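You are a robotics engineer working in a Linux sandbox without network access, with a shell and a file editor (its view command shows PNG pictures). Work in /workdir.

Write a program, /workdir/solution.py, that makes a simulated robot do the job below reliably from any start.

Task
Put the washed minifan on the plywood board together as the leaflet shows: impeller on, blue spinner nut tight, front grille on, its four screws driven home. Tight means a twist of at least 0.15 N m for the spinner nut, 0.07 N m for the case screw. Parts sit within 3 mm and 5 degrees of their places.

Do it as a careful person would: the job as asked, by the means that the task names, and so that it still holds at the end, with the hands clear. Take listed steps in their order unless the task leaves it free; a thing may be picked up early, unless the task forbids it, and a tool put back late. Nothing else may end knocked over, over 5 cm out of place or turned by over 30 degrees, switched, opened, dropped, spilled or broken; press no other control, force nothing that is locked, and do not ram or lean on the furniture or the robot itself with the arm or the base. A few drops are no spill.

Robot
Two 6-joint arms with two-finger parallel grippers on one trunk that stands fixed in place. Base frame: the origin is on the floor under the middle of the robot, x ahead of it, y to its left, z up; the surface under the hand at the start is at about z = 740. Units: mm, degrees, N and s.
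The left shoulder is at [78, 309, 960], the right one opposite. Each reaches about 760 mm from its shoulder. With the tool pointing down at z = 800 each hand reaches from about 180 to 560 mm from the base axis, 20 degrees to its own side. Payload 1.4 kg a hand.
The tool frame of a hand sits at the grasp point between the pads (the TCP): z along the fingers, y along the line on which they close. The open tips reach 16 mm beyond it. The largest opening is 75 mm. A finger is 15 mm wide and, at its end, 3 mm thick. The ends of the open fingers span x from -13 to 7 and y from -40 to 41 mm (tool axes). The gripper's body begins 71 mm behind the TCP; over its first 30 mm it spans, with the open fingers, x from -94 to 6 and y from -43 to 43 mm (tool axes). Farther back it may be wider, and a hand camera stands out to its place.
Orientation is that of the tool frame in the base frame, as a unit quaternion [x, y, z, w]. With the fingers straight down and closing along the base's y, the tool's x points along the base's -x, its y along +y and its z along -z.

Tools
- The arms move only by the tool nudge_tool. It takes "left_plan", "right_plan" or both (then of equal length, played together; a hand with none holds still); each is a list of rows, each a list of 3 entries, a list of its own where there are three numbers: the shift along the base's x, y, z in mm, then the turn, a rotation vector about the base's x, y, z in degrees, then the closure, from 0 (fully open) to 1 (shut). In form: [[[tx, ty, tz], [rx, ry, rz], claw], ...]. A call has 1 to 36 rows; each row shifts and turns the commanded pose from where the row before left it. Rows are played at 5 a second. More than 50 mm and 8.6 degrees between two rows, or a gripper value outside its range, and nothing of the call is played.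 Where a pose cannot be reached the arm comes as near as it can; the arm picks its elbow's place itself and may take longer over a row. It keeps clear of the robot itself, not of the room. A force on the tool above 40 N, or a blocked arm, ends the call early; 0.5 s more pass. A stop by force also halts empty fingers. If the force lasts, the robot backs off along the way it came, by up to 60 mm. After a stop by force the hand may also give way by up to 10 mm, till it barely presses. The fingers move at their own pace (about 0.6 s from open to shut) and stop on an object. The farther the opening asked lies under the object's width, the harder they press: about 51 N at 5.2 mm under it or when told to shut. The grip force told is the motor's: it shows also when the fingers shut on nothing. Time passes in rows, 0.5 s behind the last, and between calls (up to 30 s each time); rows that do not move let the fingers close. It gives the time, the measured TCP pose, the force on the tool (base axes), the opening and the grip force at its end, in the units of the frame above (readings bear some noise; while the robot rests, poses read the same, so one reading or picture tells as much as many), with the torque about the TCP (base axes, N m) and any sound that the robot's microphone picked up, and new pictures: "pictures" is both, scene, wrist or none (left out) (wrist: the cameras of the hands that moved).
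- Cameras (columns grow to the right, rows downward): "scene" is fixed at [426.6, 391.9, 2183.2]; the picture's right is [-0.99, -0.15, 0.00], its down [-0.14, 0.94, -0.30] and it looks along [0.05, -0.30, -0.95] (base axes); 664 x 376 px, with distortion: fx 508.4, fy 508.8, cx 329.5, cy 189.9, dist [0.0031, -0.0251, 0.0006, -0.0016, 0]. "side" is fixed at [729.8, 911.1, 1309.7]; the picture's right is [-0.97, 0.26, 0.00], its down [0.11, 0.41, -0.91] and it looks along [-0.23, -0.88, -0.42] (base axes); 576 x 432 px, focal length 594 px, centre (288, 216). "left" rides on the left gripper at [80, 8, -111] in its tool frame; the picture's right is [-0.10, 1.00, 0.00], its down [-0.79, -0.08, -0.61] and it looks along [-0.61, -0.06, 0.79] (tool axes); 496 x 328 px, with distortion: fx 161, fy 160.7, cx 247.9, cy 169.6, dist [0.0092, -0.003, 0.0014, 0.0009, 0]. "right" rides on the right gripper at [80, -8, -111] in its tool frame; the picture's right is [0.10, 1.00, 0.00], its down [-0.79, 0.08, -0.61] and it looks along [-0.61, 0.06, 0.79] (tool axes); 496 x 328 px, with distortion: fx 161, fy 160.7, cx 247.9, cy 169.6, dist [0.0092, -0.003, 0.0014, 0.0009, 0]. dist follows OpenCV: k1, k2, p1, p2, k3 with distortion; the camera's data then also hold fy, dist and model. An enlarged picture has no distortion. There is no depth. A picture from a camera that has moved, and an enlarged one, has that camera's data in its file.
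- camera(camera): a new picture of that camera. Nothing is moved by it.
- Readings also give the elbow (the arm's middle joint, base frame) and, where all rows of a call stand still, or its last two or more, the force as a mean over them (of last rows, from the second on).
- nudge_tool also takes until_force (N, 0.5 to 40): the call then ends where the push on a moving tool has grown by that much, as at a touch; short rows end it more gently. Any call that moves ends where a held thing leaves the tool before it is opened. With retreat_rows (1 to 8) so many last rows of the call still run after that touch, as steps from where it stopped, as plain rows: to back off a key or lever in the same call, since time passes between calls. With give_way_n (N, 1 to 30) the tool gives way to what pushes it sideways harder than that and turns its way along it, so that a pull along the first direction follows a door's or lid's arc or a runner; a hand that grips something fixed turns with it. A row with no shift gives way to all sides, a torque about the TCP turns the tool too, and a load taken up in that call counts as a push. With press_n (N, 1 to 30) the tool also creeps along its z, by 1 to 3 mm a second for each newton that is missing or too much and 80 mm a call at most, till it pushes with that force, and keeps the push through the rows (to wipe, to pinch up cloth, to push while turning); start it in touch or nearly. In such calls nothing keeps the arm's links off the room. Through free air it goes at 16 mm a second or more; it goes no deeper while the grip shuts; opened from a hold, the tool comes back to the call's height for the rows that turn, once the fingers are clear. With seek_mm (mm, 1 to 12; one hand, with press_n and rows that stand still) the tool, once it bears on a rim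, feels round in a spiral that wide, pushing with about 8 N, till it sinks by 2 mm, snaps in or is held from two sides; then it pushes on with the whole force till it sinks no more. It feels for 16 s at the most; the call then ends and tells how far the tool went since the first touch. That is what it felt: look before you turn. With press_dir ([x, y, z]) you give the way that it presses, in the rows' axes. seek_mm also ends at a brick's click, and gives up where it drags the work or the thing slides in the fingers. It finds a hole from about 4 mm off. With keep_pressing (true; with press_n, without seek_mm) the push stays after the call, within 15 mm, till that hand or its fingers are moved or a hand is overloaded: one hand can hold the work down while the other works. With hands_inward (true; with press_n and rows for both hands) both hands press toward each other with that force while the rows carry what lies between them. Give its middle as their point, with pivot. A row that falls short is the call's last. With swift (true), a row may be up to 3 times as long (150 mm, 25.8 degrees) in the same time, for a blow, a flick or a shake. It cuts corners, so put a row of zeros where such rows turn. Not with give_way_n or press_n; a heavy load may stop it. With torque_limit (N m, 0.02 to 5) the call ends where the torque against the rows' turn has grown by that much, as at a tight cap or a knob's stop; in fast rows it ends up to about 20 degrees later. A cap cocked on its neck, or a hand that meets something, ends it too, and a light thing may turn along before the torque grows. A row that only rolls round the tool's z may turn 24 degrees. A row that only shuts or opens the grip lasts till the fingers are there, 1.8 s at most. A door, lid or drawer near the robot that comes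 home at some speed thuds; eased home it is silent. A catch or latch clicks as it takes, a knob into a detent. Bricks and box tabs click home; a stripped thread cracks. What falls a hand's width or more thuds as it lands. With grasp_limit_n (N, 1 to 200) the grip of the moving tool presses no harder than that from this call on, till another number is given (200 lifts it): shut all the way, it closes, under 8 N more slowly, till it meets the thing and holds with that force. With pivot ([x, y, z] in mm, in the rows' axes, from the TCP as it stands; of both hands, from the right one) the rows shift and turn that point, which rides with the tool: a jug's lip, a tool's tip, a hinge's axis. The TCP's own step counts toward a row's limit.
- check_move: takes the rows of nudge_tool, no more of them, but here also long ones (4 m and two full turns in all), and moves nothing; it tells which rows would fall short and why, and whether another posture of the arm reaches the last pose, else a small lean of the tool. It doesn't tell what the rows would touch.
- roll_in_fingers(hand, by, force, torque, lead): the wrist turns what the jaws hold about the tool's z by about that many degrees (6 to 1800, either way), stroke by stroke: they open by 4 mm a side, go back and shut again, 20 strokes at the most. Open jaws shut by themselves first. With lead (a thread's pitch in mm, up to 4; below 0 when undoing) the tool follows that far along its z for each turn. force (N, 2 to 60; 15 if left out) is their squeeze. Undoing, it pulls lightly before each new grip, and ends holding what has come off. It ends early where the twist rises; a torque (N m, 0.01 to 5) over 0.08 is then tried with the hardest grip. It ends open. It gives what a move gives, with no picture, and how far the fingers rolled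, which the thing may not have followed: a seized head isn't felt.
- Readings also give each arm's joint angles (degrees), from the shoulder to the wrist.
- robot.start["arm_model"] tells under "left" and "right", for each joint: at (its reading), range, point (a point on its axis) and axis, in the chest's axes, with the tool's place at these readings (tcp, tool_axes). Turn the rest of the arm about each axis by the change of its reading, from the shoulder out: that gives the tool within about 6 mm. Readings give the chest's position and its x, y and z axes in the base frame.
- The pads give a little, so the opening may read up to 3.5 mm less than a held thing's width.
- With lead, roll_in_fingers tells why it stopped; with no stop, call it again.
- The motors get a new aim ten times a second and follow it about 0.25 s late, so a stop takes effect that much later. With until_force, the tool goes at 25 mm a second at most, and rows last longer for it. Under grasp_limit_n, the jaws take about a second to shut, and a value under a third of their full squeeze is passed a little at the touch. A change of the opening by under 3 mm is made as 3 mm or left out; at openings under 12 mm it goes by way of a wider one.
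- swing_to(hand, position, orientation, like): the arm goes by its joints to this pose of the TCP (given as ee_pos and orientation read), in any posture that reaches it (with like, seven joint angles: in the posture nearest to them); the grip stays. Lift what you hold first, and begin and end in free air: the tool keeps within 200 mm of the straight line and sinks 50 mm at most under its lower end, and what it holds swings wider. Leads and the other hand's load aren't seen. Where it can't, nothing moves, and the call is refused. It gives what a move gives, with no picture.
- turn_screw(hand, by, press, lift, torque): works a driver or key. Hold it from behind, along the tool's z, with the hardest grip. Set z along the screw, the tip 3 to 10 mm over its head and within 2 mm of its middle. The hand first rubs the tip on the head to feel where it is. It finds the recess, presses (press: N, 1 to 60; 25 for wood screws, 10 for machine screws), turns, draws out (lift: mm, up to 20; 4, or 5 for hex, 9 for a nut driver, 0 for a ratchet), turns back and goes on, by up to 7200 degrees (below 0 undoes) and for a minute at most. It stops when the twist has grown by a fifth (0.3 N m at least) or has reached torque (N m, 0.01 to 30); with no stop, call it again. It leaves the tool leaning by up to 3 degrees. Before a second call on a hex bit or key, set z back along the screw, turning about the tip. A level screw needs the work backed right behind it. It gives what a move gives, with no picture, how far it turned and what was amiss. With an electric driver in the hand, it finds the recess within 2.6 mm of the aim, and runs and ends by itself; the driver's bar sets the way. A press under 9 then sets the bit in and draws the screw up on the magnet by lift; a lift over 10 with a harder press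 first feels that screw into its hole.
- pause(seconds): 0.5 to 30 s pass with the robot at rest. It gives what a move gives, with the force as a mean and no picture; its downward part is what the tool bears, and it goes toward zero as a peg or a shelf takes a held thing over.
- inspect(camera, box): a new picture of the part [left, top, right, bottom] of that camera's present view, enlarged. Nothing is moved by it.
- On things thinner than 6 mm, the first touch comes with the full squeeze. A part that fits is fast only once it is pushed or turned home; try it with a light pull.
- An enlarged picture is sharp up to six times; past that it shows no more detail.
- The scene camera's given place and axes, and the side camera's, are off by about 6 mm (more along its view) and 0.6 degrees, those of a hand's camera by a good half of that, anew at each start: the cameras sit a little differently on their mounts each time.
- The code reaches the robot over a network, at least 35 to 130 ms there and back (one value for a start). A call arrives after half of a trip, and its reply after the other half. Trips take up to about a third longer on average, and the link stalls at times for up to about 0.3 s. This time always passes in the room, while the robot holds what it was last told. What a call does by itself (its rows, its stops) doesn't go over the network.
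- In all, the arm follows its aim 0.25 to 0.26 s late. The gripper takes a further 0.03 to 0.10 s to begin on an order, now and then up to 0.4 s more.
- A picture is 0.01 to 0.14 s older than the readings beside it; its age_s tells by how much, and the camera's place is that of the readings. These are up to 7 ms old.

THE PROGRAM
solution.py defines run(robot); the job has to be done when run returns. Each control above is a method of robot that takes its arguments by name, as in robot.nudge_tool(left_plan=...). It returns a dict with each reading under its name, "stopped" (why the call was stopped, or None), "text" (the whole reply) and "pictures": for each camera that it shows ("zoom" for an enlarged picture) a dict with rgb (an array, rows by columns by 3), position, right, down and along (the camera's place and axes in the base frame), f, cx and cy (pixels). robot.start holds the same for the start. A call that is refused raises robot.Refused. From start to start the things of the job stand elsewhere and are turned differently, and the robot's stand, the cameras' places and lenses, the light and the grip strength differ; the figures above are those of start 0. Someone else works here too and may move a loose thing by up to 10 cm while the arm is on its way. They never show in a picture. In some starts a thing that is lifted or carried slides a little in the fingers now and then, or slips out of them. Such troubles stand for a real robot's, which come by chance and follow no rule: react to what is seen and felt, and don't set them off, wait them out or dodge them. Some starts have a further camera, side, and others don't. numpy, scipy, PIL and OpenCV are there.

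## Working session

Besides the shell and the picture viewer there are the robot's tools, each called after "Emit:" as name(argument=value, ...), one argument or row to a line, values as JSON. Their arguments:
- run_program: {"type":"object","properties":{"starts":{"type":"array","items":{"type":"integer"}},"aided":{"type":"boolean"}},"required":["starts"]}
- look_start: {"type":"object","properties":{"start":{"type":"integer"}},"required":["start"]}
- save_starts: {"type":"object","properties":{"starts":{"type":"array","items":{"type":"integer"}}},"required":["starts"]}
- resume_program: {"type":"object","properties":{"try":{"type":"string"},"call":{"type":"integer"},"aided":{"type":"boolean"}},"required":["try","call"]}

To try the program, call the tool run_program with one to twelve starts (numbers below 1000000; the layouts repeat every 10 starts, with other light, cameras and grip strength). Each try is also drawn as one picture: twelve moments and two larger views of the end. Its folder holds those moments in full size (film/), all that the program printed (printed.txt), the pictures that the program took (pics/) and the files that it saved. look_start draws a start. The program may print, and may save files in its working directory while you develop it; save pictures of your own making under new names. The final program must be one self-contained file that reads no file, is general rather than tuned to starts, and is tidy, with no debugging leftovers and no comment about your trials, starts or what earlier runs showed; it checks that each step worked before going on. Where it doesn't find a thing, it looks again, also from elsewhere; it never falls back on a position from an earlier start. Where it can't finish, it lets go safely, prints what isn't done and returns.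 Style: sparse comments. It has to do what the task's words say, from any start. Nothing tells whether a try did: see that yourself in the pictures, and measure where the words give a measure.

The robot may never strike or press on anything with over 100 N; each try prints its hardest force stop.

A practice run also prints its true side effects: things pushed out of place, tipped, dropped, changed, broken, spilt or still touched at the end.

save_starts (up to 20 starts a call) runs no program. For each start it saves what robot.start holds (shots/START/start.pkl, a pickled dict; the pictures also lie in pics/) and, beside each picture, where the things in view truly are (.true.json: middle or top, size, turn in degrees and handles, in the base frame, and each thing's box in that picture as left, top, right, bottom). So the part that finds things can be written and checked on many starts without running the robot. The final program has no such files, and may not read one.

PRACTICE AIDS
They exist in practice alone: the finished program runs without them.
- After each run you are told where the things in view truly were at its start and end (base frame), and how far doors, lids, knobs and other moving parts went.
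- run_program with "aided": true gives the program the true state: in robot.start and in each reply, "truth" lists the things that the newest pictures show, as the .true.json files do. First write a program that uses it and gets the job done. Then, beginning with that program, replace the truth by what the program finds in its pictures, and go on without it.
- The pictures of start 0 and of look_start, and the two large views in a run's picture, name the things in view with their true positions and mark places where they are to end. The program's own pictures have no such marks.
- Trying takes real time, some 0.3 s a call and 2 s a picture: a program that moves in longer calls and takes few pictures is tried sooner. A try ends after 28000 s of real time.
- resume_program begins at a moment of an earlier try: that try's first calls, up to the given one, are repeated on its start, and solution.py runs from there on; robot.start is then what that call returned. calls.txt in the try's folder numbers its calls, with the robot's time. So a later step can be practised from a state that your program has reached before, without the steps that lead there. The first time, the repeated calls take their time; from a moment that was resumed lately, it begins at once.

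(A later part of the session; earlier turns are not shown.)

```bash
cd /workdir; cat src/a_geom.py src/b_vision.py
```

```text
import cv2
import numpy as np
from scipy.spatial.transform import Rotation

# Units: mm, degrees, N. A pose is a 4 x 4 matrix.
X, Y, Z = np.eye(3)


def norm(v):
    return float(np.linalg.norm(v))


def unit(v):
    return np.asarray(v, float) / np.linalg.norm(v, axis=-1, keepdims=True)


def rot(v):
    return cv2.Rodrigues(np.radians(np.asarray(v, float)))[0]


def rotvec(R):
    return np.degrees(Rotation.from_matrix(R[:3, :3]).as_rotvec())


def pose(p=(0, 0, 0), R=np.eye(3)):
    T = np.eye(4)
    T[:3, :3], T[:3, 3] = R, p
    return T


def shift(x=0, y=0, z=0):
    return pose((x, y, z))


def spin(angle):
    return pose(R=rot(Z * angle))


def inv(T):
    return np.linalg.inv(T)


def at(T, points):
    return np.asarray(points, float) @ T[:3, :3].T + T[:3, 3]


def stepped(T, x):
    return T @ pose(x[:3], rot(x[3:]))


def offset(A, B):
    """The shift and turn, in the axes of A, that lead from A to B."""
    D = inv(A) @ B
    return np.r_[D[:3, 3], rotvec(D)]


def heading(v):
    return float(np.degrees(np.arctan2(v[1], v[0])))


def between(a, b):
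    return float(np.degrees(np.arccos(np.clip(unit(a) @ unit(b), -1, 1))))


def wrap(angle, period=360):
    return (angle + period / 2) % period - period / 2


def slopes(function, n, step=0.01):
    """The Jacobian of a function of n numbers, at zero."""
    zero = function(np.zeros(n))
    return np.stack([(function(step * e) - zero) / step for e in np.eye(n)], -1)


def spread(*deviations):
    """A pose's covariance from deviations along and about its axes: two numbers, or six."""
    return np.diag(np.repeat(deviations, 6 // len(deviations)) ** 2.0)


def carried(doubt, T):
    """The covariance of G @ T, given that of G."""
    slope = slopes(lambda x: offset(T, stepped(np.eye(4), x) @ T), 6)
    return slope @ doubt @ slope.T


def leaning(yaw, lean):
    """Tool axes with level jaws, the fingers leaning from straight down toward yaw."""
    return rot(Z * yaw) @ rot(-Y * lean) @ np.diag([-1.0, 1, -1])


# ---------------------------------------------------------------- pictures

TONES = {
    "light": lambda r, g, b: r + g + b + 40,
    "dark": lambda r, g, b: -(r + g + b + 40),
    "yellow": lambda r, g, b: np.maximum(np.minimum(r, g) - b, 0) + 15,
    "blue": lambda r, g, b: np.maximum(b - r + 20, 0) + 25,
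    "orange": lambda r, g, b: np.maximum(r - 1.2 * g, 0) + 15,
    "white": lambda r, g, b: 100 * (b + 10) / (r + 10),
    "metal": lambda r, g, b: -(r + 40) ** 1.6 / (b + 40),
}


class Shot:
    """An undistorted picture with its camera's pose."""

    def __init__(self, picture, camera=None):
        self.rgb = np.asarray(picture["rgb"], np.float32)
        self.f, self.centre = picture["f"], np.array([picture["cx"], picture["cy"]])
        if camera is None:
            axes = np.column_stack([picture[k] for k in ("right", "down", "along")])
            camera = pose(picture["position"], Rotation.from_matrix(axes).as_matrix())
        self.camera = camera
        self.free = np.ones(self.rgb.shape[:2], np.uint8)
        self.cache = {}

    def local(self, points):
        return (points - self.camera[:3, 3]) @ self.camera[:3, :3]

    def pixel(self, points):
        q = self.local(points)
        return self.centre + self.f * q[..., :2] / np.maximum(q[..., 2:], 1)

    def ray(self, pixel):
        d = (np.asarray(pixel, float) - self.centre) / self.f
        return np.concatenate([d, np.ones_like(d[..., :1])], -1) @ self.camera[:3, :3].T

    def on_plane(self, pixel, frame, z):
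        """Where the pixel's ray meets the height z of frame, in that frame."""
        eye, d = at(inv(frame), self.camera[:3, 3]), self.ray(pixel) @ frame[:3, :3]
        return eye + d * (z - eye[2]) / d[..., 2:]

    def hide(self, points):
        hull = cv2.convexHull(np.clip(self.pixel(points), -3000, 3000).astype(np.int32))
        cv2.fillConvexPoly(self.free, hull, 0)

    def hide_gripper(self, T, gap):
        for hull in gripper_hulls(gap):
            self.hide(at(T, hull))

    def sees(self, pixel):
        u, v = np.round(pixel[..., 0]).astype(int), np.round(pixel[..., 1]).astype(int)
        h, w = self.free.shape
        return (u > 2) & (u < w - 3) & (v > 2) & (v < h - 3) & (self.free[v.clip(0, h - 1), u.clip(0, w - 1)] > 0)

    def tone(self, name, blur=0.7):
        """A grey picture in which one kind of surface stands out."""
        if (name, blur) not in self.cache:
            self.cache[name, blur] = cv2.GaussianBlur(TONES[name](*np.moveaxis(self.rgb, 2, 0)), (0, 0), blur)
        return self.cache[name, blur]


class Ground:
    """A shot redrawn from straight above, at one height of a frame, 2 mm to a cell."""

    def __init__(self, shot, frame, z, half_x, half_y):
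        x, y = np.meshgrid(np.arange(-half_x, half_x, 2.0), np.arange(-half_y, half_y, 2.0))
        self.points = np.dstack([x, y, np.full_like(x, z)])
        pixel = shot.pixel(at(frame, self.points))
        self.seen = shot.sees(pixel)
        self.r, self.g, self.b = np.moveaxis(sample(shot.rgb, pixel), 2, 0) + 1

    def yellow(self):
        return self.seen & (self.b < 0.45 * self.g) & (self.g > 0.72 * self.r) & (self.g > 50)

    def pale(self):
        """Less coloured than the wood round it."""
        tint = self.b / self.r
        wood = self.seen & (tint > 0.35) & (abs(self.points[..., :2]) < BOARD_SIZE / 2).all(2)
        return self.seen & (tint > 1.17 * np.percentile(tint[wood if wood.any() else self.seen], 45))

    def white(self):
        return self.pale() & (self.b < 1.25 * self.r) & (self.b > 0.8 * np.median(self.b[self.seen]))

    def black(self):
        return self.pale() & (self.r < 0.6 * np.median(self.r[self.seen]))

    def blue(self):
        return self.seen & (self.b > 1.6 * self.r) & (self.b > 1.1 * self.g)

    def blobs(self, mask, area, bridge):
        """The middle and the heading of each patch of about this area, the likeliest first."""
        mask = cv2.morphologyEx(mask.astype(np.uint8), cv2.MORPH_OPEN, np.ones((2, 2), np.uint8))
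        mask = cv2.morphologyEx(mask, cv2.MORPH_CLOSE, np.ones((bridge // 2 | 1,) * 2, np.uint8))
        _, labels, stats, _ = cv2.connectedComponentsWithStats(mask)
        misfit = abs(np.log(4 * stats[:, 4] / area))
        for k in (k for k in np.argsort(misfit) if k and misfit[k] < 0.9):
            points = self.points[labels == k]
            yield points.mean(0), heading(np.linalg.eigh(np.cov(points[:, :2].T))[1][:, 1])

    def peaks(self, mask, radius, count):
        """The places round which the mask is densest, each with the share of the disc that it fills."""
        disc = cv2.getStructuringElement(cv2.MORPH_ELLIPSE, (int(radius) | 1,) * 2).astype(np.float32)
        share = cv2.filter2D(mask.astype(np.float32), -1, disc / disc.sum(), borderType=cv2.BORDER_CONSTANT)
        for _ in range(count):
            best = np.unravel_index(share.argmax(), share.shape)
            yield self.points[best], float(share[best])
            share[np.linalg.norm(self.points - self.points[best], axis=2) < 1.4 * radius] = 0


def sample(image, pixel):
    pixel = np.asarray(pixel, np.float32)
    flat = pixel.reshape(-1, pixel.shape[-2], 2)
    out = cv2.remap(image, flat[..., 0], flat[..., 1], cv2.INTER_LINEAR, borderMode=cv2.BORDER_REPLICATE)
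    return out.reshape(pixel.shape[:-1] + image.shape[2:])


class Outline:
    """Points on a thing's edges. At each, its tone falls toward the direction out."""

    def __init__(self, eye):
        self.eye, self.parts = eye, []

    def add(self, points, along, out, tone, signed=True, weight=1.0, keep=None):
        shown = slice(None) if keep is None else keep(points)
        points, along, out = (np.broadcast_to(a, points.shape)[shown] for a in (points, along, out))
        n = len(points)
        self.parts.append((points, along, out, np.full(n, tone, "U8"), np.full(n, signed), np.full(n, weight)))

    def ring(self, centre, radius, n, tone, side=0, hole=False, slope=0.0, **how):
        """side: 1 for the half that faces the eye, -1 for the other half."""
        a = (np.arange(n) + 0.5) * 2 * np.pi / n
        out = np.c_[np.cos(a), np.sin(a), 0 * a]
        points = np.asarray(centre, float) + radius * out
        shown = side * np.einsum("ij,ij->i", self.eye - points, out + slope * Z) >= 0
        self.add(points[shown], np.cross(Z, out[shown]), out[shown] * (-1 if hole else 1), tone, **how)

    def line(self, a, b, n, out, tone, **how):
        self.add(np.linspace(a, b, n), unit(np.subtract(b, a)), np.asarray(out, float), tone, **how)

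    def flanks(self, centre, radius, z0, z1, n, tone, upper=None, **how):
        """The two side lines of an upright cylinder, or of a cone with another upper radius."""
        centre = np.array([centre[0], centre[1], 0.0])
        toward = (self.eye - centre) * (1, 1, 0)
        if norm(toward) > 1.2 * radius:
            for sign in (1, -1):
                out = rot(Z * sign * np.degrees(np.arccos(radius / norm(toward)))) @ unit(toward)
                self.line(centre + radius * out + z0 * Z, centre + (upper or radius) * out + z1 * Z, n, out, tone, **how)

    def band(self, z, radius, n, tone, out, **how):
        """The line between two colours round an upright cylinder, as far as it faces the eye."""
        a = np.radians(heading(self.eye) + np.linspace(-55, 55, n // 2))
        radial = np.c_[np.cos(a), np.sin(a), 0 * a]
        self.add(radius * radial + z * Z, np.cross(Z, radial), out, tone, **how)


def in_sight(eye, points, centre, radius, z0, z1, inner=0.0):
    """Whether the lines from the eye to the points pass clear of an upright cylinder or tube."""
    heights = np.linspace(z0, z1, 6)[:, None]
    t = (heights - points[:, 2]) / (eye[2] - points[:, 2])
    r = np.linalg.norm(points[:, :2] + t[..., None] * (eye - points)[:, :2] - centre[:2], axis=2)
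    return ~((t > 1e-4) & (r < radius) & (r >= inner)).any(0)


class Edges:
    """An outline as one shot shows it with the thing at a given pose."""

    def __init__(self, shot, model, T, margin=0):
        outline = Outline(at(inv(T), shot.camera[:3, 3]))
        model(outline)
        points, along, out, tone, signed, weight = (np.concatenate(a) for a in zip(*outline.parts))
        pixel = shot.pixel(at(T, points))
        tangent = shot.pixel(at(T, points + 0.1 * along)) - pixel + 1e-9
        normal = unit(tangent[:, ::-1] * (1, -1))
        normal *= np.sign(((shot.pixel(at(T, points + 0.1 * out)) - pixel) * normal).sum(1) + 1e-12)[:, None]
        size = np.array(shot.free.shape[::-1])
        shown = (abs(pixel - size / 2) < size / 2 + margin).all(1) if margin else shot.sees(pixel)
        self.points, self.pixel, self.normal = points[shown], pixel[shown], normal[shown]
        self.tone, self.signed, self.weight = tone[shown], signed[shown], weight[shown]

    def fall(self, shot, pixel, span, blur):
        """How much the tone falls across each edge at pixel[edge, candidate]: as it is, and as a share of it."""
        inside, outside = np.ones((2,) + pixel.shape[:2], np.float32)
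        for name in set(self.tone):
            k = self.tone == name
            image, step = shot.tone(name, blur), self.normal[k, None] * span
            inside[k], outside[k] = sample(image, pixel[k] - step), sample(image, pixel[k] + step)
        fall = np.where(self.signed[:, None], inside - outside, abs(inside - outside)) * shot.sees(pixel)
        return fall, 2 * fall / abs(inside + outside)

    def nearest(self, shot, reach):
        """The offset of the best edge along each normal, whether there is one, and its contrast."""
        s = np.arange(-reach - 1, reach + 1.01, 0.5)
        g, contrast = self.fall(shot, self.pixel[:, None] + self.normal[:, None] * s[:, None], 1.0, 0.7)
        peak = (g[:, 1:-1] >= g[:, :-2]) & (g[:, 1:-1] > g[:, 2:]) & (contrast[:, 1:-1] > 0.03)
        merit = peak * np.tanh(contrast[:, 1:-1] / 0.25) * np.exp(-(s[1:-1] / reach) ** 2)
        k, i = merit.argmax(1) + 1, np.arange(len(g))
        a, b, c = g[i, k - 1], g[i, k], g[i, k + 1]
        return s[k] + 0.25 * (a - c) / np.minimum(a - 2 * b + c, -1e-6), merit.max(1) > 0, contrast[i, k]


class Fit:
    """The pose of an outline in a shot, from a guess and its covariance. score is the share of edges found."""

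    def __init__(self, shot, model, guess, doubt, tries=4):
        self.shot, self.model, self.guess, self.doubt = shot, model, guess, doubt
        self.pose, self.score, self.merit, self.count = guess, 0.0, -np.inf, 0
        self.information = np.zeros((6, 6))
        for start in self.starts(tries):
            self.refine(start)

    def starts(self, tries):
        """Draws poses from the covariance and slides each over the picture."""
        shot, found = self.shot, []
        first = Edges(shot, self.model, self.guess, 40)
        if len(first.points) < 8:
            return []
        middle = first.points.mean(0)
        slope = slopes(lambda x: shot.pixel(at(stepped(self.guess, x), middle)), 6)
        scatter = slope @ self.doubt @ slope.T + 0.5 * np.eye(2)
        gain = self.doubt @ slope.T @ np.linalg.inv(scatter)
        reach = 3 * np.sqrt(scatter.diagonal().max())
        blur = float(np.clip(np.ceil(reach / 20), 1, 3))
        line = np.arange(-min(reach // blur, 45), min(reach // blur, 45) + 1) * blur
        grid = np.stack(np.meshgrid(line, line), -1).reshape(-1, 2)
        far = (grid @ np.linalg.inv(scatter) * grid).sum(1)
        grid, far = grid[far < 10], far[far < 10]
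        draws = np.random.default_rng(0).multivariate_normal(np.zeros(6), self.doubt, tries)
        draws[0] = 0
        for x in draws - draws @ slope.T @ gain.T:
            edges = Edges(shot, self.model, stepped(self.guess, x), 40)
            if len(edges.points) < 8:
                continue
            contrast = edges.fall(shot, edges.pixel[:, None] + grid, blur, blur)[1]
            merit = edges.weight @ np.tanh(contrast / 0.25) * np.exp(-far / 40)
            for _ in range(2):
                best = merit.argmax()
                found.append((merit[best], stepped(self.guess, x + gain @ grid[best])))
                merit[np.linalg.norm(grid - grid[best], axis=1) < 3 * blur] = -1e9
        return [self.guess] + [T for _, T in sorted(found, key=lambda item: -item[0])[:2 + tries // 3]]

    def refine(self, T):
        shot, prior = self.shot, np.linalg.inv(self.doubt)
        for reach in (7, 6, 4.5, 3.5, 2.5, 2, 1.5):
            edges = Edges(shot, self.model, T)
            if len(edges.points) < 8:
                return
            away, found, contrast = edges.nearest(shot, reach)
            slope = slopes(lambda x: (shot.pixel(at(stepped(T, x), edges.points)) * edges.normal).sum(1), 6)
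            x, noise = np.zeros(6), max(reach / 4, 0.5)
            before, link = offset(self.guess, T), slopes(lambda x: offset(self.guess, stepped(T, x)), 6)
            for _ in range(4):
                w = found * edges.weight / (1 + ((away - slope @ x) / noise) ** 2) / noise ** 2 / 3
                information = slope.T @ (w[:, None] * slope)
                x = np.linalg.solve(information + link.T @ prior @ link, slope.T @ (w * away) - link.T @ prior @ before)
            T = stepped(T, x)
        close = found * np.exp(-((away - slope @ x) / 1.2) ** 2) * edges.weight
        merit = close @ np.tanh(abs(contrast) / 0.15) - 0.5 * before @ prior @ before
        if merit > self.merit:
            self.pose, self.merit, self.information = T, merit, information
            self.score, self.count = close.sum() / edges.weight.sum(), len(close)
```

```bash
cd /workdir; cat src/c_parts.py src/d_arm.py
```

```text
# ---------------------------------------------------------------- the parts
# Each part's frame has z up and its origin on the axis.

HOLES = 76.1 * np.array([[-1, 1, 0], [1, 1, 0], [1, -1, 0], [-1, -1, 0]])
HOLDERS = np.array([[174, -126, -70], [220, -126, -70], [174, -76, -70], [220, -76, -70.0]])
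TABLE, BOARD, RIM_HEIGHT = 740.0, 14.0, 87.0
BOARD_SIZE = np.array([740, 330])
SCREW, STANDING = 18.5, 11.6


def posts(o):
    """The board's posts and the bosses in them, in the cage's frame."""
    clear = lambda p: in_sight(o.eye, p, 0 * Z, 100, -60, 12)
    for hole in HOLES:
        o.flanks(hole, 16, -30, -80, 8, "dark", keep=clear)
        o.ring(hole - 85 * Z, 16, 16, "dark", side=1, keep=clear, weight=0.5)


def cage(o):
    """Origin at the height of the rim's top."""
    off_bosses = lambda p: np.linalg.norm(p[:, None, :2] - HOLES[:, :2], axis=2).min(1) > 18
    outside = lambda p: (np.hypot(p[:, 0], p[:, 1]) > 99) & in_sight(o.eye, p, 0 * Z, 93, -60, 0)
    o.ring((0, 0, 0), 80, 90, "yellow", side=1, hole=True)
    o.ring((0, 0, 0), 80, 90, "light", side=-1, hole=True)
    o.ring((0, 0, 0), 92, 100, "yellow", side=-1, keep=off_bosses)
    o.ring((0, 0, 0), 92, 100, "light", side=1, keep=off_bosses)
    o.ring((0, 0, -8), 91, 60, "yellow", side=1, keep=off_bosses, weight=0.5)
    o.ring((0, 0, -8), 80, 50, "yellow", side=-1, hole=True, weight=0.5)
    for hole in HOLES:
        o.ring(hole - 0.6 * Z, 2.2, 8, "light", hole=True)
        o.ring(hole - 1.5 * Z, 12, 20, "yellow", side=-1, keep=outside)
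        o.ring(hole - 1.5 * Z, 12, 20, "light", side=1, keep=outside, weight=0.5)
        o.flanks(hole, 12, -4, -14, 3, "yellow", keep=outside)
    posts(o)


def holders(o):
    """The pegs in which the screws stand, in the cage's frame."""
    for top in HOLDERS:
        o.flanks(top, 9, top[2] - 2, top[2] - 14, 6, "dark")
        o.ring(top - 17 * Z, 9, 20, "dark", side=1)
        o.ring(top, 9, 20, "dark", side=-1, keep=lambda p: in_sight(o.eye, p, top, 5.5, top[2] + 5, top[2] + 12))


def grille(o):
    """Origin where the cage has its own once the grille is on."""
    clear = lambda p: in_sight(o.eye, p, 0 * Z, 98, 3, 14) & (np.hypot(p[:, 0], p[:, 1]) > 101)
    past_knob = lambda p: in_sight(o.eye, p, 0 * Z, 23, 16, 33)
    o.ring((0, 0, 15), 79.8, 90, "yellow", hole=True, keep=past_knob)
    o.ring((0, 0, 15), 94, 90, "yellow", keep=past_knob, signed=False, weight=0.5)
    o.ring((0, 0, 10), 99, 90, "yellow", side=1, slope=1, keep=past_knob, signed=False, weight=0.5)
    o.ring((0, 0, 32.3), 17, 24, "yellow", hole=True)
    o.ring((0, 0, 32.3), 4.7, 10, "blue")
    for hole in HOLES:
        o.ring(hole + 4 * Z, 2.9, 10, "light", hole=True, side=-1, keep=clear)
        o.ring(hole + 3 * Z, 26, 36, "yellow", side=1, slope=1, keep=clear, signed=False)


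def impeller(o):
    """Origin under the hub."""
    o.ring((0, 0, 30), 4.3, 24, "light", hole=True, weight=2)
    o.ring((0, 0, 28.5), 16.2, 40, "light", side=1, signed=False)
    o.ring((0, 0, 28.5), 16.2, 40, "light", side=-1, signed=False, weight=0.5)
    o.flanks(0 * Z, 16.2, 17, 27, 8, "light", signed=False, weight=0.5)


def nut(o):
    """Origin under the nut."""
    o.ring((0, 0, 19), 12, 36, "blue", side=-1, slope=-2)
    o.ring((0, 0, 19), 12, 36, "light", side=1, signed=False, weight=0.3)
    o.flanks(0 * Z, 13.8, 3, 13, 10, "blue")
    o.ring((0, 0, 2.2), 13.8, 36, "blue", side=1)


def head(o):
    """A screw has its origin in its tip."""
    o.ring(SCREW * Z, 2.85, 24, "light", hole=True)
    o.ring(SCREW * Z, 3.65, 24, "light", side=1)
    o.ring((SCREW - 1) * Z, 4.4, 24, "white", side=-1, weight=0.5)


def head_on_ear(o):
    head(o)
    o.ring((SCREW - 1) * Z, 4.45, 32, "white")


def shank(o):
    past_head = lambda p: in_sight(o.eye, p, 0 * Z, 4.8, SCREW - 5, SCREW)
    o.flanks(0 * Z, 2.5, 1.5, SCREW - 7, 14, "metal", keep=past_head)
    o.band(0, 1.9, 16, "metal", -Z, keep=past_head)


def screw(o):
    shank(o)
    if unit(o.eye)[2] > 0.6:
        o.ring(SCREW * Z, 2.85, 24, "light", hole=True, weight=0.3)
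        o.ring((SCREW - 1) * Z, 4.45, 32, "white")
    else:
        o.flanks(0 * Z, 4.45, SCREW - 4, SCREW - 1.2, 5, "metal")
        o.band(SCREW, np.copysign(3.6, SCREW - o.eye[2]), 14, "metal", Z)


def screw_in_holder(o):
    top = SCREW - STANDING
    head(o)
    o.flanks(0 * Z, 2.5, top + 1, top + 4, 4, "white")
    o.flanks(0 * Z, 9, top - 2.4, top - 14.4, 10, "dark")
    o.ring((top - 17) * Z, 9, 24, "dark", side=1)
    o.ring(top * Z, 9, 24, "dark", side=-1, keep=lambda p: in_sight(o.eye, p, 0 * Z, 5.5, SCREW - 6, SCREW + 1))


def driver_tip(o):
    """Origin in the tip, z toward the handle."""
    off_handle = lambda p: in_sight(o.eye, p, 0 * Z, 14, 103, 190)
    o.flanks(0 * Z, 2.9, 4, 13, 8, "dark", upper=3)
    o.band(14, 3, 8, "dark", Z)
    o.flanks(0 * Z, 3, 16, 98, 20, "light", signed=False, weight=0.5, keep=off_handle)
    o.flanks(0 * Z, 13.2, 106, 123, 8, "orange")
    o.band(126.2, 13, 24, "orange", Z)


def screwdriver(o):
    driver_tip(o)
    o.flanks(0 * Z, 13.8, 129, 148, 8, "dark", upper=16.6)
    o.flanks(0 * Z, 16.9, 152, 186, 8, "dark")
    o.flanks(0 * Z, 16.6, 191, 196, 4, "orange", upper=15.6)
    o.band(189.5, 16, 24, "orange", -Z)


# A finger's edges as the hand's camera sees them: x, distance from the pad's plane, z (tool axes).
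FINGER_BACK = np.array([[6, 3.15, 13], [6, 6, -3], [6, 7.4, -11], [6, 11.7, -22], [6, 18.75, -38]])
FINGER_FACE = np.array([[-4.6, -0.1, 15], [-18.2, 0.2, 2], [-26.7, 0.7, -8], [-38, 1.5, -20], [-53.8, 3, -34]])


def open_fingers(o):
    for sign in (1, -1):
        place = lambda p: (np.asarray(p) + (0, 37.5, 0)) * (1, sign, 1)
        for edge, out in ((FINGER_BACK, sign * Y), (FINGER_FACE, -sign * Y)):
            for a, b in zip(edge, edge[1:]):
                o.line(place(a + 0.1 * (b - a)), place(b + 0.1 * (a - b)), 8, out, "dark")
        o.line(place((3, -0.1, 15)), place((-3.7, -0.1, 15)), 6, -sign * Y, "dark")
        o.line(place((6, 1.1, 15.5)), place((6, 1.9, 15.5)), 4, Z, "dark")


def gripper_hulls(gap):
    """Convex pieces that cover the gripper, in tool axes."""
    tip = [[8, -1, 17], [8, 4, 17], [-6, -1, 17], [8, 9, -11], [8, -1, -11], [-31, -0.5, -11]]
    root = [[8, 9, -11], [8, -1, -11], [-31, -0.5, -11], [8, 30, -58], [8, 30, -72], [8, -1, -72], [-80, 2, -58]]
    body = [[x, y, z] for x in (-96, 14) for y in (-62, 62) for z in (-64, -110)]
    return [(np.array(piece) + (0, gap / 2, 0)) * (1, sign, 1) for piece in (tip, root) for sign in (1, -1)] + [np.array(body)]


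# ---------------------------------------------------------------- the arms
# Joints: turn, shoulder, elbow, wrist pitch, wrist side, roll.

SHOULDER, UPPER_ARM, FOREARM, WRIST, ELBOW_KINK = 20.0, 264.0, 252.2, 74.0, 13.76
WRIST_TO_TCP = np.array([44, 0, 166.3])
LOWEST = np.array([-148, -88, 2, -88, -88, -118])
HIGHEST = np.array([148, 118, 175, 88, 88, 118])
STIFFNESS = np.array([300, 450, 270, 12.5, 12, 12]) * 1000 / np.degrees(1) ** 2
MID_REACH = np.array([0, 25, 110, 45, 0, 0])
OPEN, FINGER_CORNER = 75.0, np.array([6, 0, 15.5])
# The hand but for its fingertips, from the camera round to the gripper's body: x, half width, z.
HAND_PROFILE = np.array([[101, 22, -119], [88, 22, -105], [40, 12, -120], [6, 50, -70], [6, 30, -38], [6, 19, -11],
                         [-29, 14, -11], [-75, 35, -55], [-80, 50, -58], [-105, 50, -58]])
HAND_HULL = np.vstack([np.linspace(HAND_PROFILE[:-1], HAND_PROFILE[1:], 3).reshape(-1, 3) * (1, y, 1) for y in np.linspace(-1, 1, 5)])


class Failed(Exception):
    pass


def forward(base, q):
    turn = rot(Z * q[0])
    upper, fore, wrist = (turn @ rot(Y * a) for a in (q[1], q[1] + q[2] - ELBOW_KINK, q[1] + q[2] + q[3]))
    R = wrist @ rot(-X * q[4]) @ rot(Z * q[5])
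    links = SHOULDER * turn[:, 0] + UPPER_ARM * upper[:, 2] + FOREARM * fore[:, 2] + WRIST * wrist[:, 2]
    return pose(base + links + R @ WRIST_TO_TCP, R)


def inverse(base, T):
    w = at(T, -WRIST_TO_TCP) - base
    turn = heading(w)
    w, R = w @ rot(Z * turn), rot(-Z * turn) @ T[:3, :3]
    pitch = heading((R[2, 2], R[0, 2])) % 360
    side = np.degrees(np.arcsin(R[1, 2]))
    r, _, h = w - WRIST * rot(Y * pitch)[:, 2] - SHOULDER * X
    bend = np.arccos(np.clip((r * r + h * h - UPPER_ARM ** 2 - FOREARM ** 2) / (2 * UPPER_ARM * FOREARM), -1, 1))
    shoulder = heading((h, r)) - heading((UPPER_ARM + FOREARM * np.cos(bend), FOREARM * np.sin(bend)))
    elbow = np.degrees(bend) + ELBOW_KINK
    roll = heading(rot(X * side) @ rot(-Y * pitch) @ R[:, 0])
    return np.array([turn, shoulder, elbow, pitch - shoulder - elbow, side, roll])


def joint_errors(q, bias):
    """How far the joints are from their readings q.

    bias holds six fixed offsets, which turn the tool but hardly shift it in mid reach, and the shift
    that is left there. Near full stretch the joints cannot make up for the offsets' whole shift.
    """
    q = np.r_[q[:2], max(q[2], ELBOW_KINK + 2), q[3:]]
    way = bias[6:] + (forward(0, MID_REACH) - forward(0, MID_REACH + bias[:6]))[:3, 3]
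    made_up = 1000 * (inverse(0, pose(way / 1000) @ forward(0, q)) - q)
    return bias[:6] + made_up * 8 / max(abs(made_up).max(), 8)


class Hand:
    """An arm with its gripper and camera.

    The joints' readings are off by some degrees. Each sight of the fan refines these errors and the
    board's pose (the cage's frame, x toward the screwdriver), and all poses here are corrected by them.
    """

    def __init__(self, robot, side):
        self.robot, self.side = robot, side
        start = robot.start
        self.base = np.add(start["chest position"], start["arm_model"][side]["point"][0] * (X + Y))
        self.bias, self.board, self.claw = np.zeros(9), shift(z=TABLE + BOARD + RIM_HEIGHT), 0.0
        self.doubt = np.diag(np.array([1, 1, 1, 4, 3, 4, 4, 4, 7, 300, 300, 1, 0.2, 0.2, 90]) ** 2)
        self.fan, self.load, self.homes = cage, None, {}
        self.take(start)
        self.aim = self.reading
        self.wide = Shot(start["pictures"][side])
        self.mount = inv(self.reading) @ self.wide.camera

    def take(self, reply):
        self.reply = reply
        R = Rotation.from_quat(reply[self.side + "_orientation"]).as_matrix()
        self.reading = pose(reply[self.side + "_ee_pos"], R)
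        self.joints = inverse(self.base, self.reading)
        self.gap = reply[self.side + "_finger_gap"]
        self.force, self.moment = np.array(reply[self.side + "_ft_force"]), np.array(reply[self.side + "_moment"])
        self.twist = self.moment[2]

    @property
    def pose(self):
        return self.true_pose(self.joints, self.bias)

    def true_pose(self, q, bias):
        return forward(self.base, q + joint_errors(q, bias))

    def angles(self, T):
        """What the joints read when the hand truly has this pose."""
        q = true = inverse(self.base, T)
        for _ in range(5):
            q = true - joint_errors(q, self.bias)
        return q

    def room(self, T, bend=8):
        """The degrees that the nearest joint has left at this pose, if the elbow is to keep this bend."""
        q = self.angles(T)
        stretch = min(q[2], inverse(self.base, T)[2]) - ELBOW_KINK - bend
        return min((q - LOWEST).min(), (HIGHEST - q).min(), stretch)

    def pushing(self, T, point, force):
        """The pose to aim at so that the soft joints, held at T, push with this force at a point of the hand."""
        q = self.angles(T)
        lever = slopes(lambda x: at(forward(self.base, q + x), point), 6)
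        return self.true_pose(q + force @ lever / STIFFNESS, self.bias)

    def catch_up(self, share):
        """Takes a share of the joints' present lag into account in all later moves."""
        self.aim = stepped(self.aim, share * offset(self.aim, self.reading))

    def toward(self, point):
        return heading(np.asarray(point) - self.base)

    def rows(self, goals, pace):
        rows, last = [], self.aim
        for goal in goals:
            aim = forward(self.base, self.angles(goal))
            way, turn = aim[:3, 3] - last[:3, 3], rotvec(aim @ inv(last))
            n = int(max(np.ceil(norm(way) / pace[0]), np.ceil(norm(turn) / pace[1]), 1))
            rows, last = rows + n * [[(way / n).tolist(), (turn / n).tolist(), self.claw]], aim
        return rows, last

    def move(self, *goals, gap=None, pace=(30, 8), rest=0, **how):
        """Goes through the poses in straight lines. Returns why it was stopped, or None."""
        self.claw = self.claw if gap is None else 1 - gap / OPEN
        rows, self.aim = self.rows(goals, pace)
        rows += rest * [[[0, 0, 0], [0, 0, 0], self.claw]]
        for first in range(0, len(rows), 36):
            self.take(self.robot.nudge_tool(**{self.side + "_plan": rows[first:first + 36]}, **how))
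            stopped = self.reply["stopped"] or ("out of reach" if "out of reach" in self.reply["text"] else None)
            if stopped:
                self.aim = self.reading
                return stopped
        return None

    def settle(self, goal, point=0 * Z, within=0.6):
        """Brings a point of the hand to its place in free air, although the joints lag."""
        for _ in range(5):
            miss = (at(self.pose, point) - at(goal, point)) * (1, 1, 0.5)
            if max(norm(miss), norm(offset(self.pose, goal)[3:])) < within or self.force[2] > 8:
                break
            self.aim = self.reading
            self.move(goal, pace=(10, 4))

    def can(self, *goals):
        """Whether the arm can go through the poses without meeting its limits or the trunk."""
        if min(map(self.room, goals)) < 2:
            return False
        route = self.route(goals[0], 80)[:-1]
        rows, _ = self.rows(route[::len(route) // 15 + 1] + list(goals), (500, 120))
        return "fall short" not in self.robot.check_move(**{self.side + "_plan": rows[:36]})["text"]

    def clear(self, T):
        """Whether the hand stays off the board and the fan, with its knob, rim and ears, at this pose."""
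        p = at(inv(self.board) @ T, HAND_HULL)
        r, ear = np.hypot(p[:, 0], p[:, 1]), np.linalg.norm(abs(p[:, :2]) - HOLES[1, :2], axis=1)
        zones = [(r < 70) & (self.fan is cage), r < 35, r < 108, ear < 34]
        return (p[:, 2] > np.select(zones, [-30, 35, 19, 11], 5 - RIM_HEIGHT)).all()

    def shot(self, point=None, radius=0.0):
        """A picture of a ball round the point, or of the whole view, with the gripper masked."""
        self.wide.camera = self.pose @ self.mount
        size = np.array(self.wide.free.shape[::-1])
        middle, half = size / 2, size / 2
        if point is not None:
            depth = max(self.wide.local(point)[2], 30)
            half = size * np.clip(self.wide.f * radius * norm(self.wide.local(point)) / depth ** 2 / size[1], 1 / 12, 0.5)
            middle = np.clip(self.wide.pixel(point), half, size - half)
        box = [int(round(a)) for a in np.r_[middle - half, middle + half]]
        shot = Shot(self.robot.inspect(camera=self.side, box=box)["pictures"]["zoom"], self.wide.camera)
        shot.hide_gripper(self.pose, self.gap)
        return shot

    def viewpoint(self, point, distance, lean=0, aside=0, askance=0):
        """A pose over the fan and off the trunk, near this lean, from which the camera sees the point clear of the fingers."""
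        for more in sorted(range(-40, 61, 5), key=abs):
            R = leaning(self.toward(point) + aside, lean + more)
            T = pose(point - distance * R @ rot(-Y * 16)[:, 2], rot(Z * askance) @ R) @ pose(-self.mount[:3, 3])
            T = shift(max(190 - (T @ self.mount)[0, 3], 0), 0, max(self.board[2, 3] + 62 - T[2, 3], 0)) @ T
            if self.room(T, 22) > 2 and self.clear(T) and self.can(T):
                return T
        return None

    def raised(self, T, height):
        """T at least this high over the rim and with its load over all things, drawn in as far as the reach asks."""
        p = at(inv(self.board) @ T, np.vstack([HAND_HULL, self.load.hull]) if self.load else HAND_HULL)
        under = np.interp(np.hypot(p[:, 0], p[:, 1]), (140, 210), (42, -42)) - p[:, 2]
        T = shift(z=max(self.board[2, 3] + height - T[2, 3], under.max(), 0)) @ T
        for _ in range(15):
            if inverse(self.base, T)[2] < ELBOW_KINK + 15:
                T = pose(10 * unit((self.base - T[:3, 3]) * (X + Y))) @ T
        return self.true_pose(np.clip(self.angles(T), LOWEST + 2, HIGHEST - 2), self.bias)

    def route(self, goal, height):
        a, b = (inverse(self.base, self.raised(T, height)) for T in (self.pose, goal))
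        steps = np.linspace(a, b, int(abs(b - a).max() / (4 if self.load else 15)) + 2)
        return [self.raised(forward(self.base, q), height) for q in steps] + [goal]

    def travel(self, goal, height=80, gap=None):
        """Up, across and down to the goal, through free air. Ends early if the load falls."""
        for more in (0, 60, 120):
            self.aim = self.reading
            stopped = self.move(*self.route(goal, height + more), gap=gap, rest=1)
            if not stopped or "left the tool" in stopped:
                return stopped or self.settle(goal, within=5)
            self.move(shift(40, 0, 20) @ self.pose)
        raise Failed(f"the {self.side} arm was stopped on its way: {stopped}")

    def release(self, opening):
        """Takes the strain off the joints, opens the fingers and draws them off upward."""
        self.load = None
        self.move(shift(z=-1) @ self.pose)
        self.move(gap=opening, rest=1)
        self.move(shift(z=15) @ self.pose, shift(z=45) @ self.pose, pace=(8, 4))

    def park(self, height=170):
        yaw = np.sign(self.base[1]) * 30
        self.travel(self.raised(pose((self.base + 300 * rot(Z * yaw)[:, 0]) * (X + Y), leaning(yaw, 10)), height))

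    def seen_with(self, x, T):
        """Where T on the board would show if the offsets and the board's pose were off by x."""
        true = self.true_pose(self.joints, self.bias + x[:9])
        return self.pose @ inv(true) @ stepped(self.board, x[9:]) @ inv(self.board) @ T

    def doubt_of(self, T):
        slope = slopes(lambda x: offset(T, self.seen_with(x, T)), 15)
        return slope @ self.doubt @ slope.T + spread(1.5, 0.3)

    def learn(self, seen, information):
        """Takes in a sight of the board's frame."""
        noise = np.linalg.inv(information + 1e-4 * np.eye(6)) + spread(0.8, 0.15)
        misfit = lambda x: offset(seen, self.seen_with(x, self.board))
        x = np.zeros(15)
        for _ in range(4):
            slope = slopes(lambda dx: misfit(x + dx), 15)
            gain = self.doubt @ slope.T @ np.linalg.inv(slope @ self.doubt @ slope.T + noise)
            x = gain @ (slope @ x - misfit(x))
        self.bias, self.board = self.bias + x[:9], stepped(self.board, x[9:])
        self.doubt = self.doubt - gain @ slope @ self.doubt + np.diag(6 * [0.03 ** 2] + 3 * [0.2 ** 2] + 6 * [0])
        self.doubt = (self.doubt + self.doubt.T) / 2

    def expect_board(self, board, shifted, turned):
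        """Forgets where on the table the board lies, but for this guess."""
        self.board = board
        for k, deviation in ((9, shifted), (10, shifted), (14, turned)):
            self.doubt[k], self.doubt[:, k] = 0, 0
            self.doubt[k, k] = deviation ** 2

    def find_camera(self):
        """Corrects the camera's place on the hand by the open fingers, seen against a light ground."""
        fit = Fit(self.bare_shot(), open_fingers, self.pose, spread(3, 0.3), 8)
        if fit.score > 0.75:
            self.mount = inv(fit.pose) @ self.pose @ self.mount
        return fit.score > 0.75

    def bare_shot(self):
        shot = self.shot(at(self.pose, (0, 0, 0)), 38)
        shot.free[:] = 1
        return shot
```

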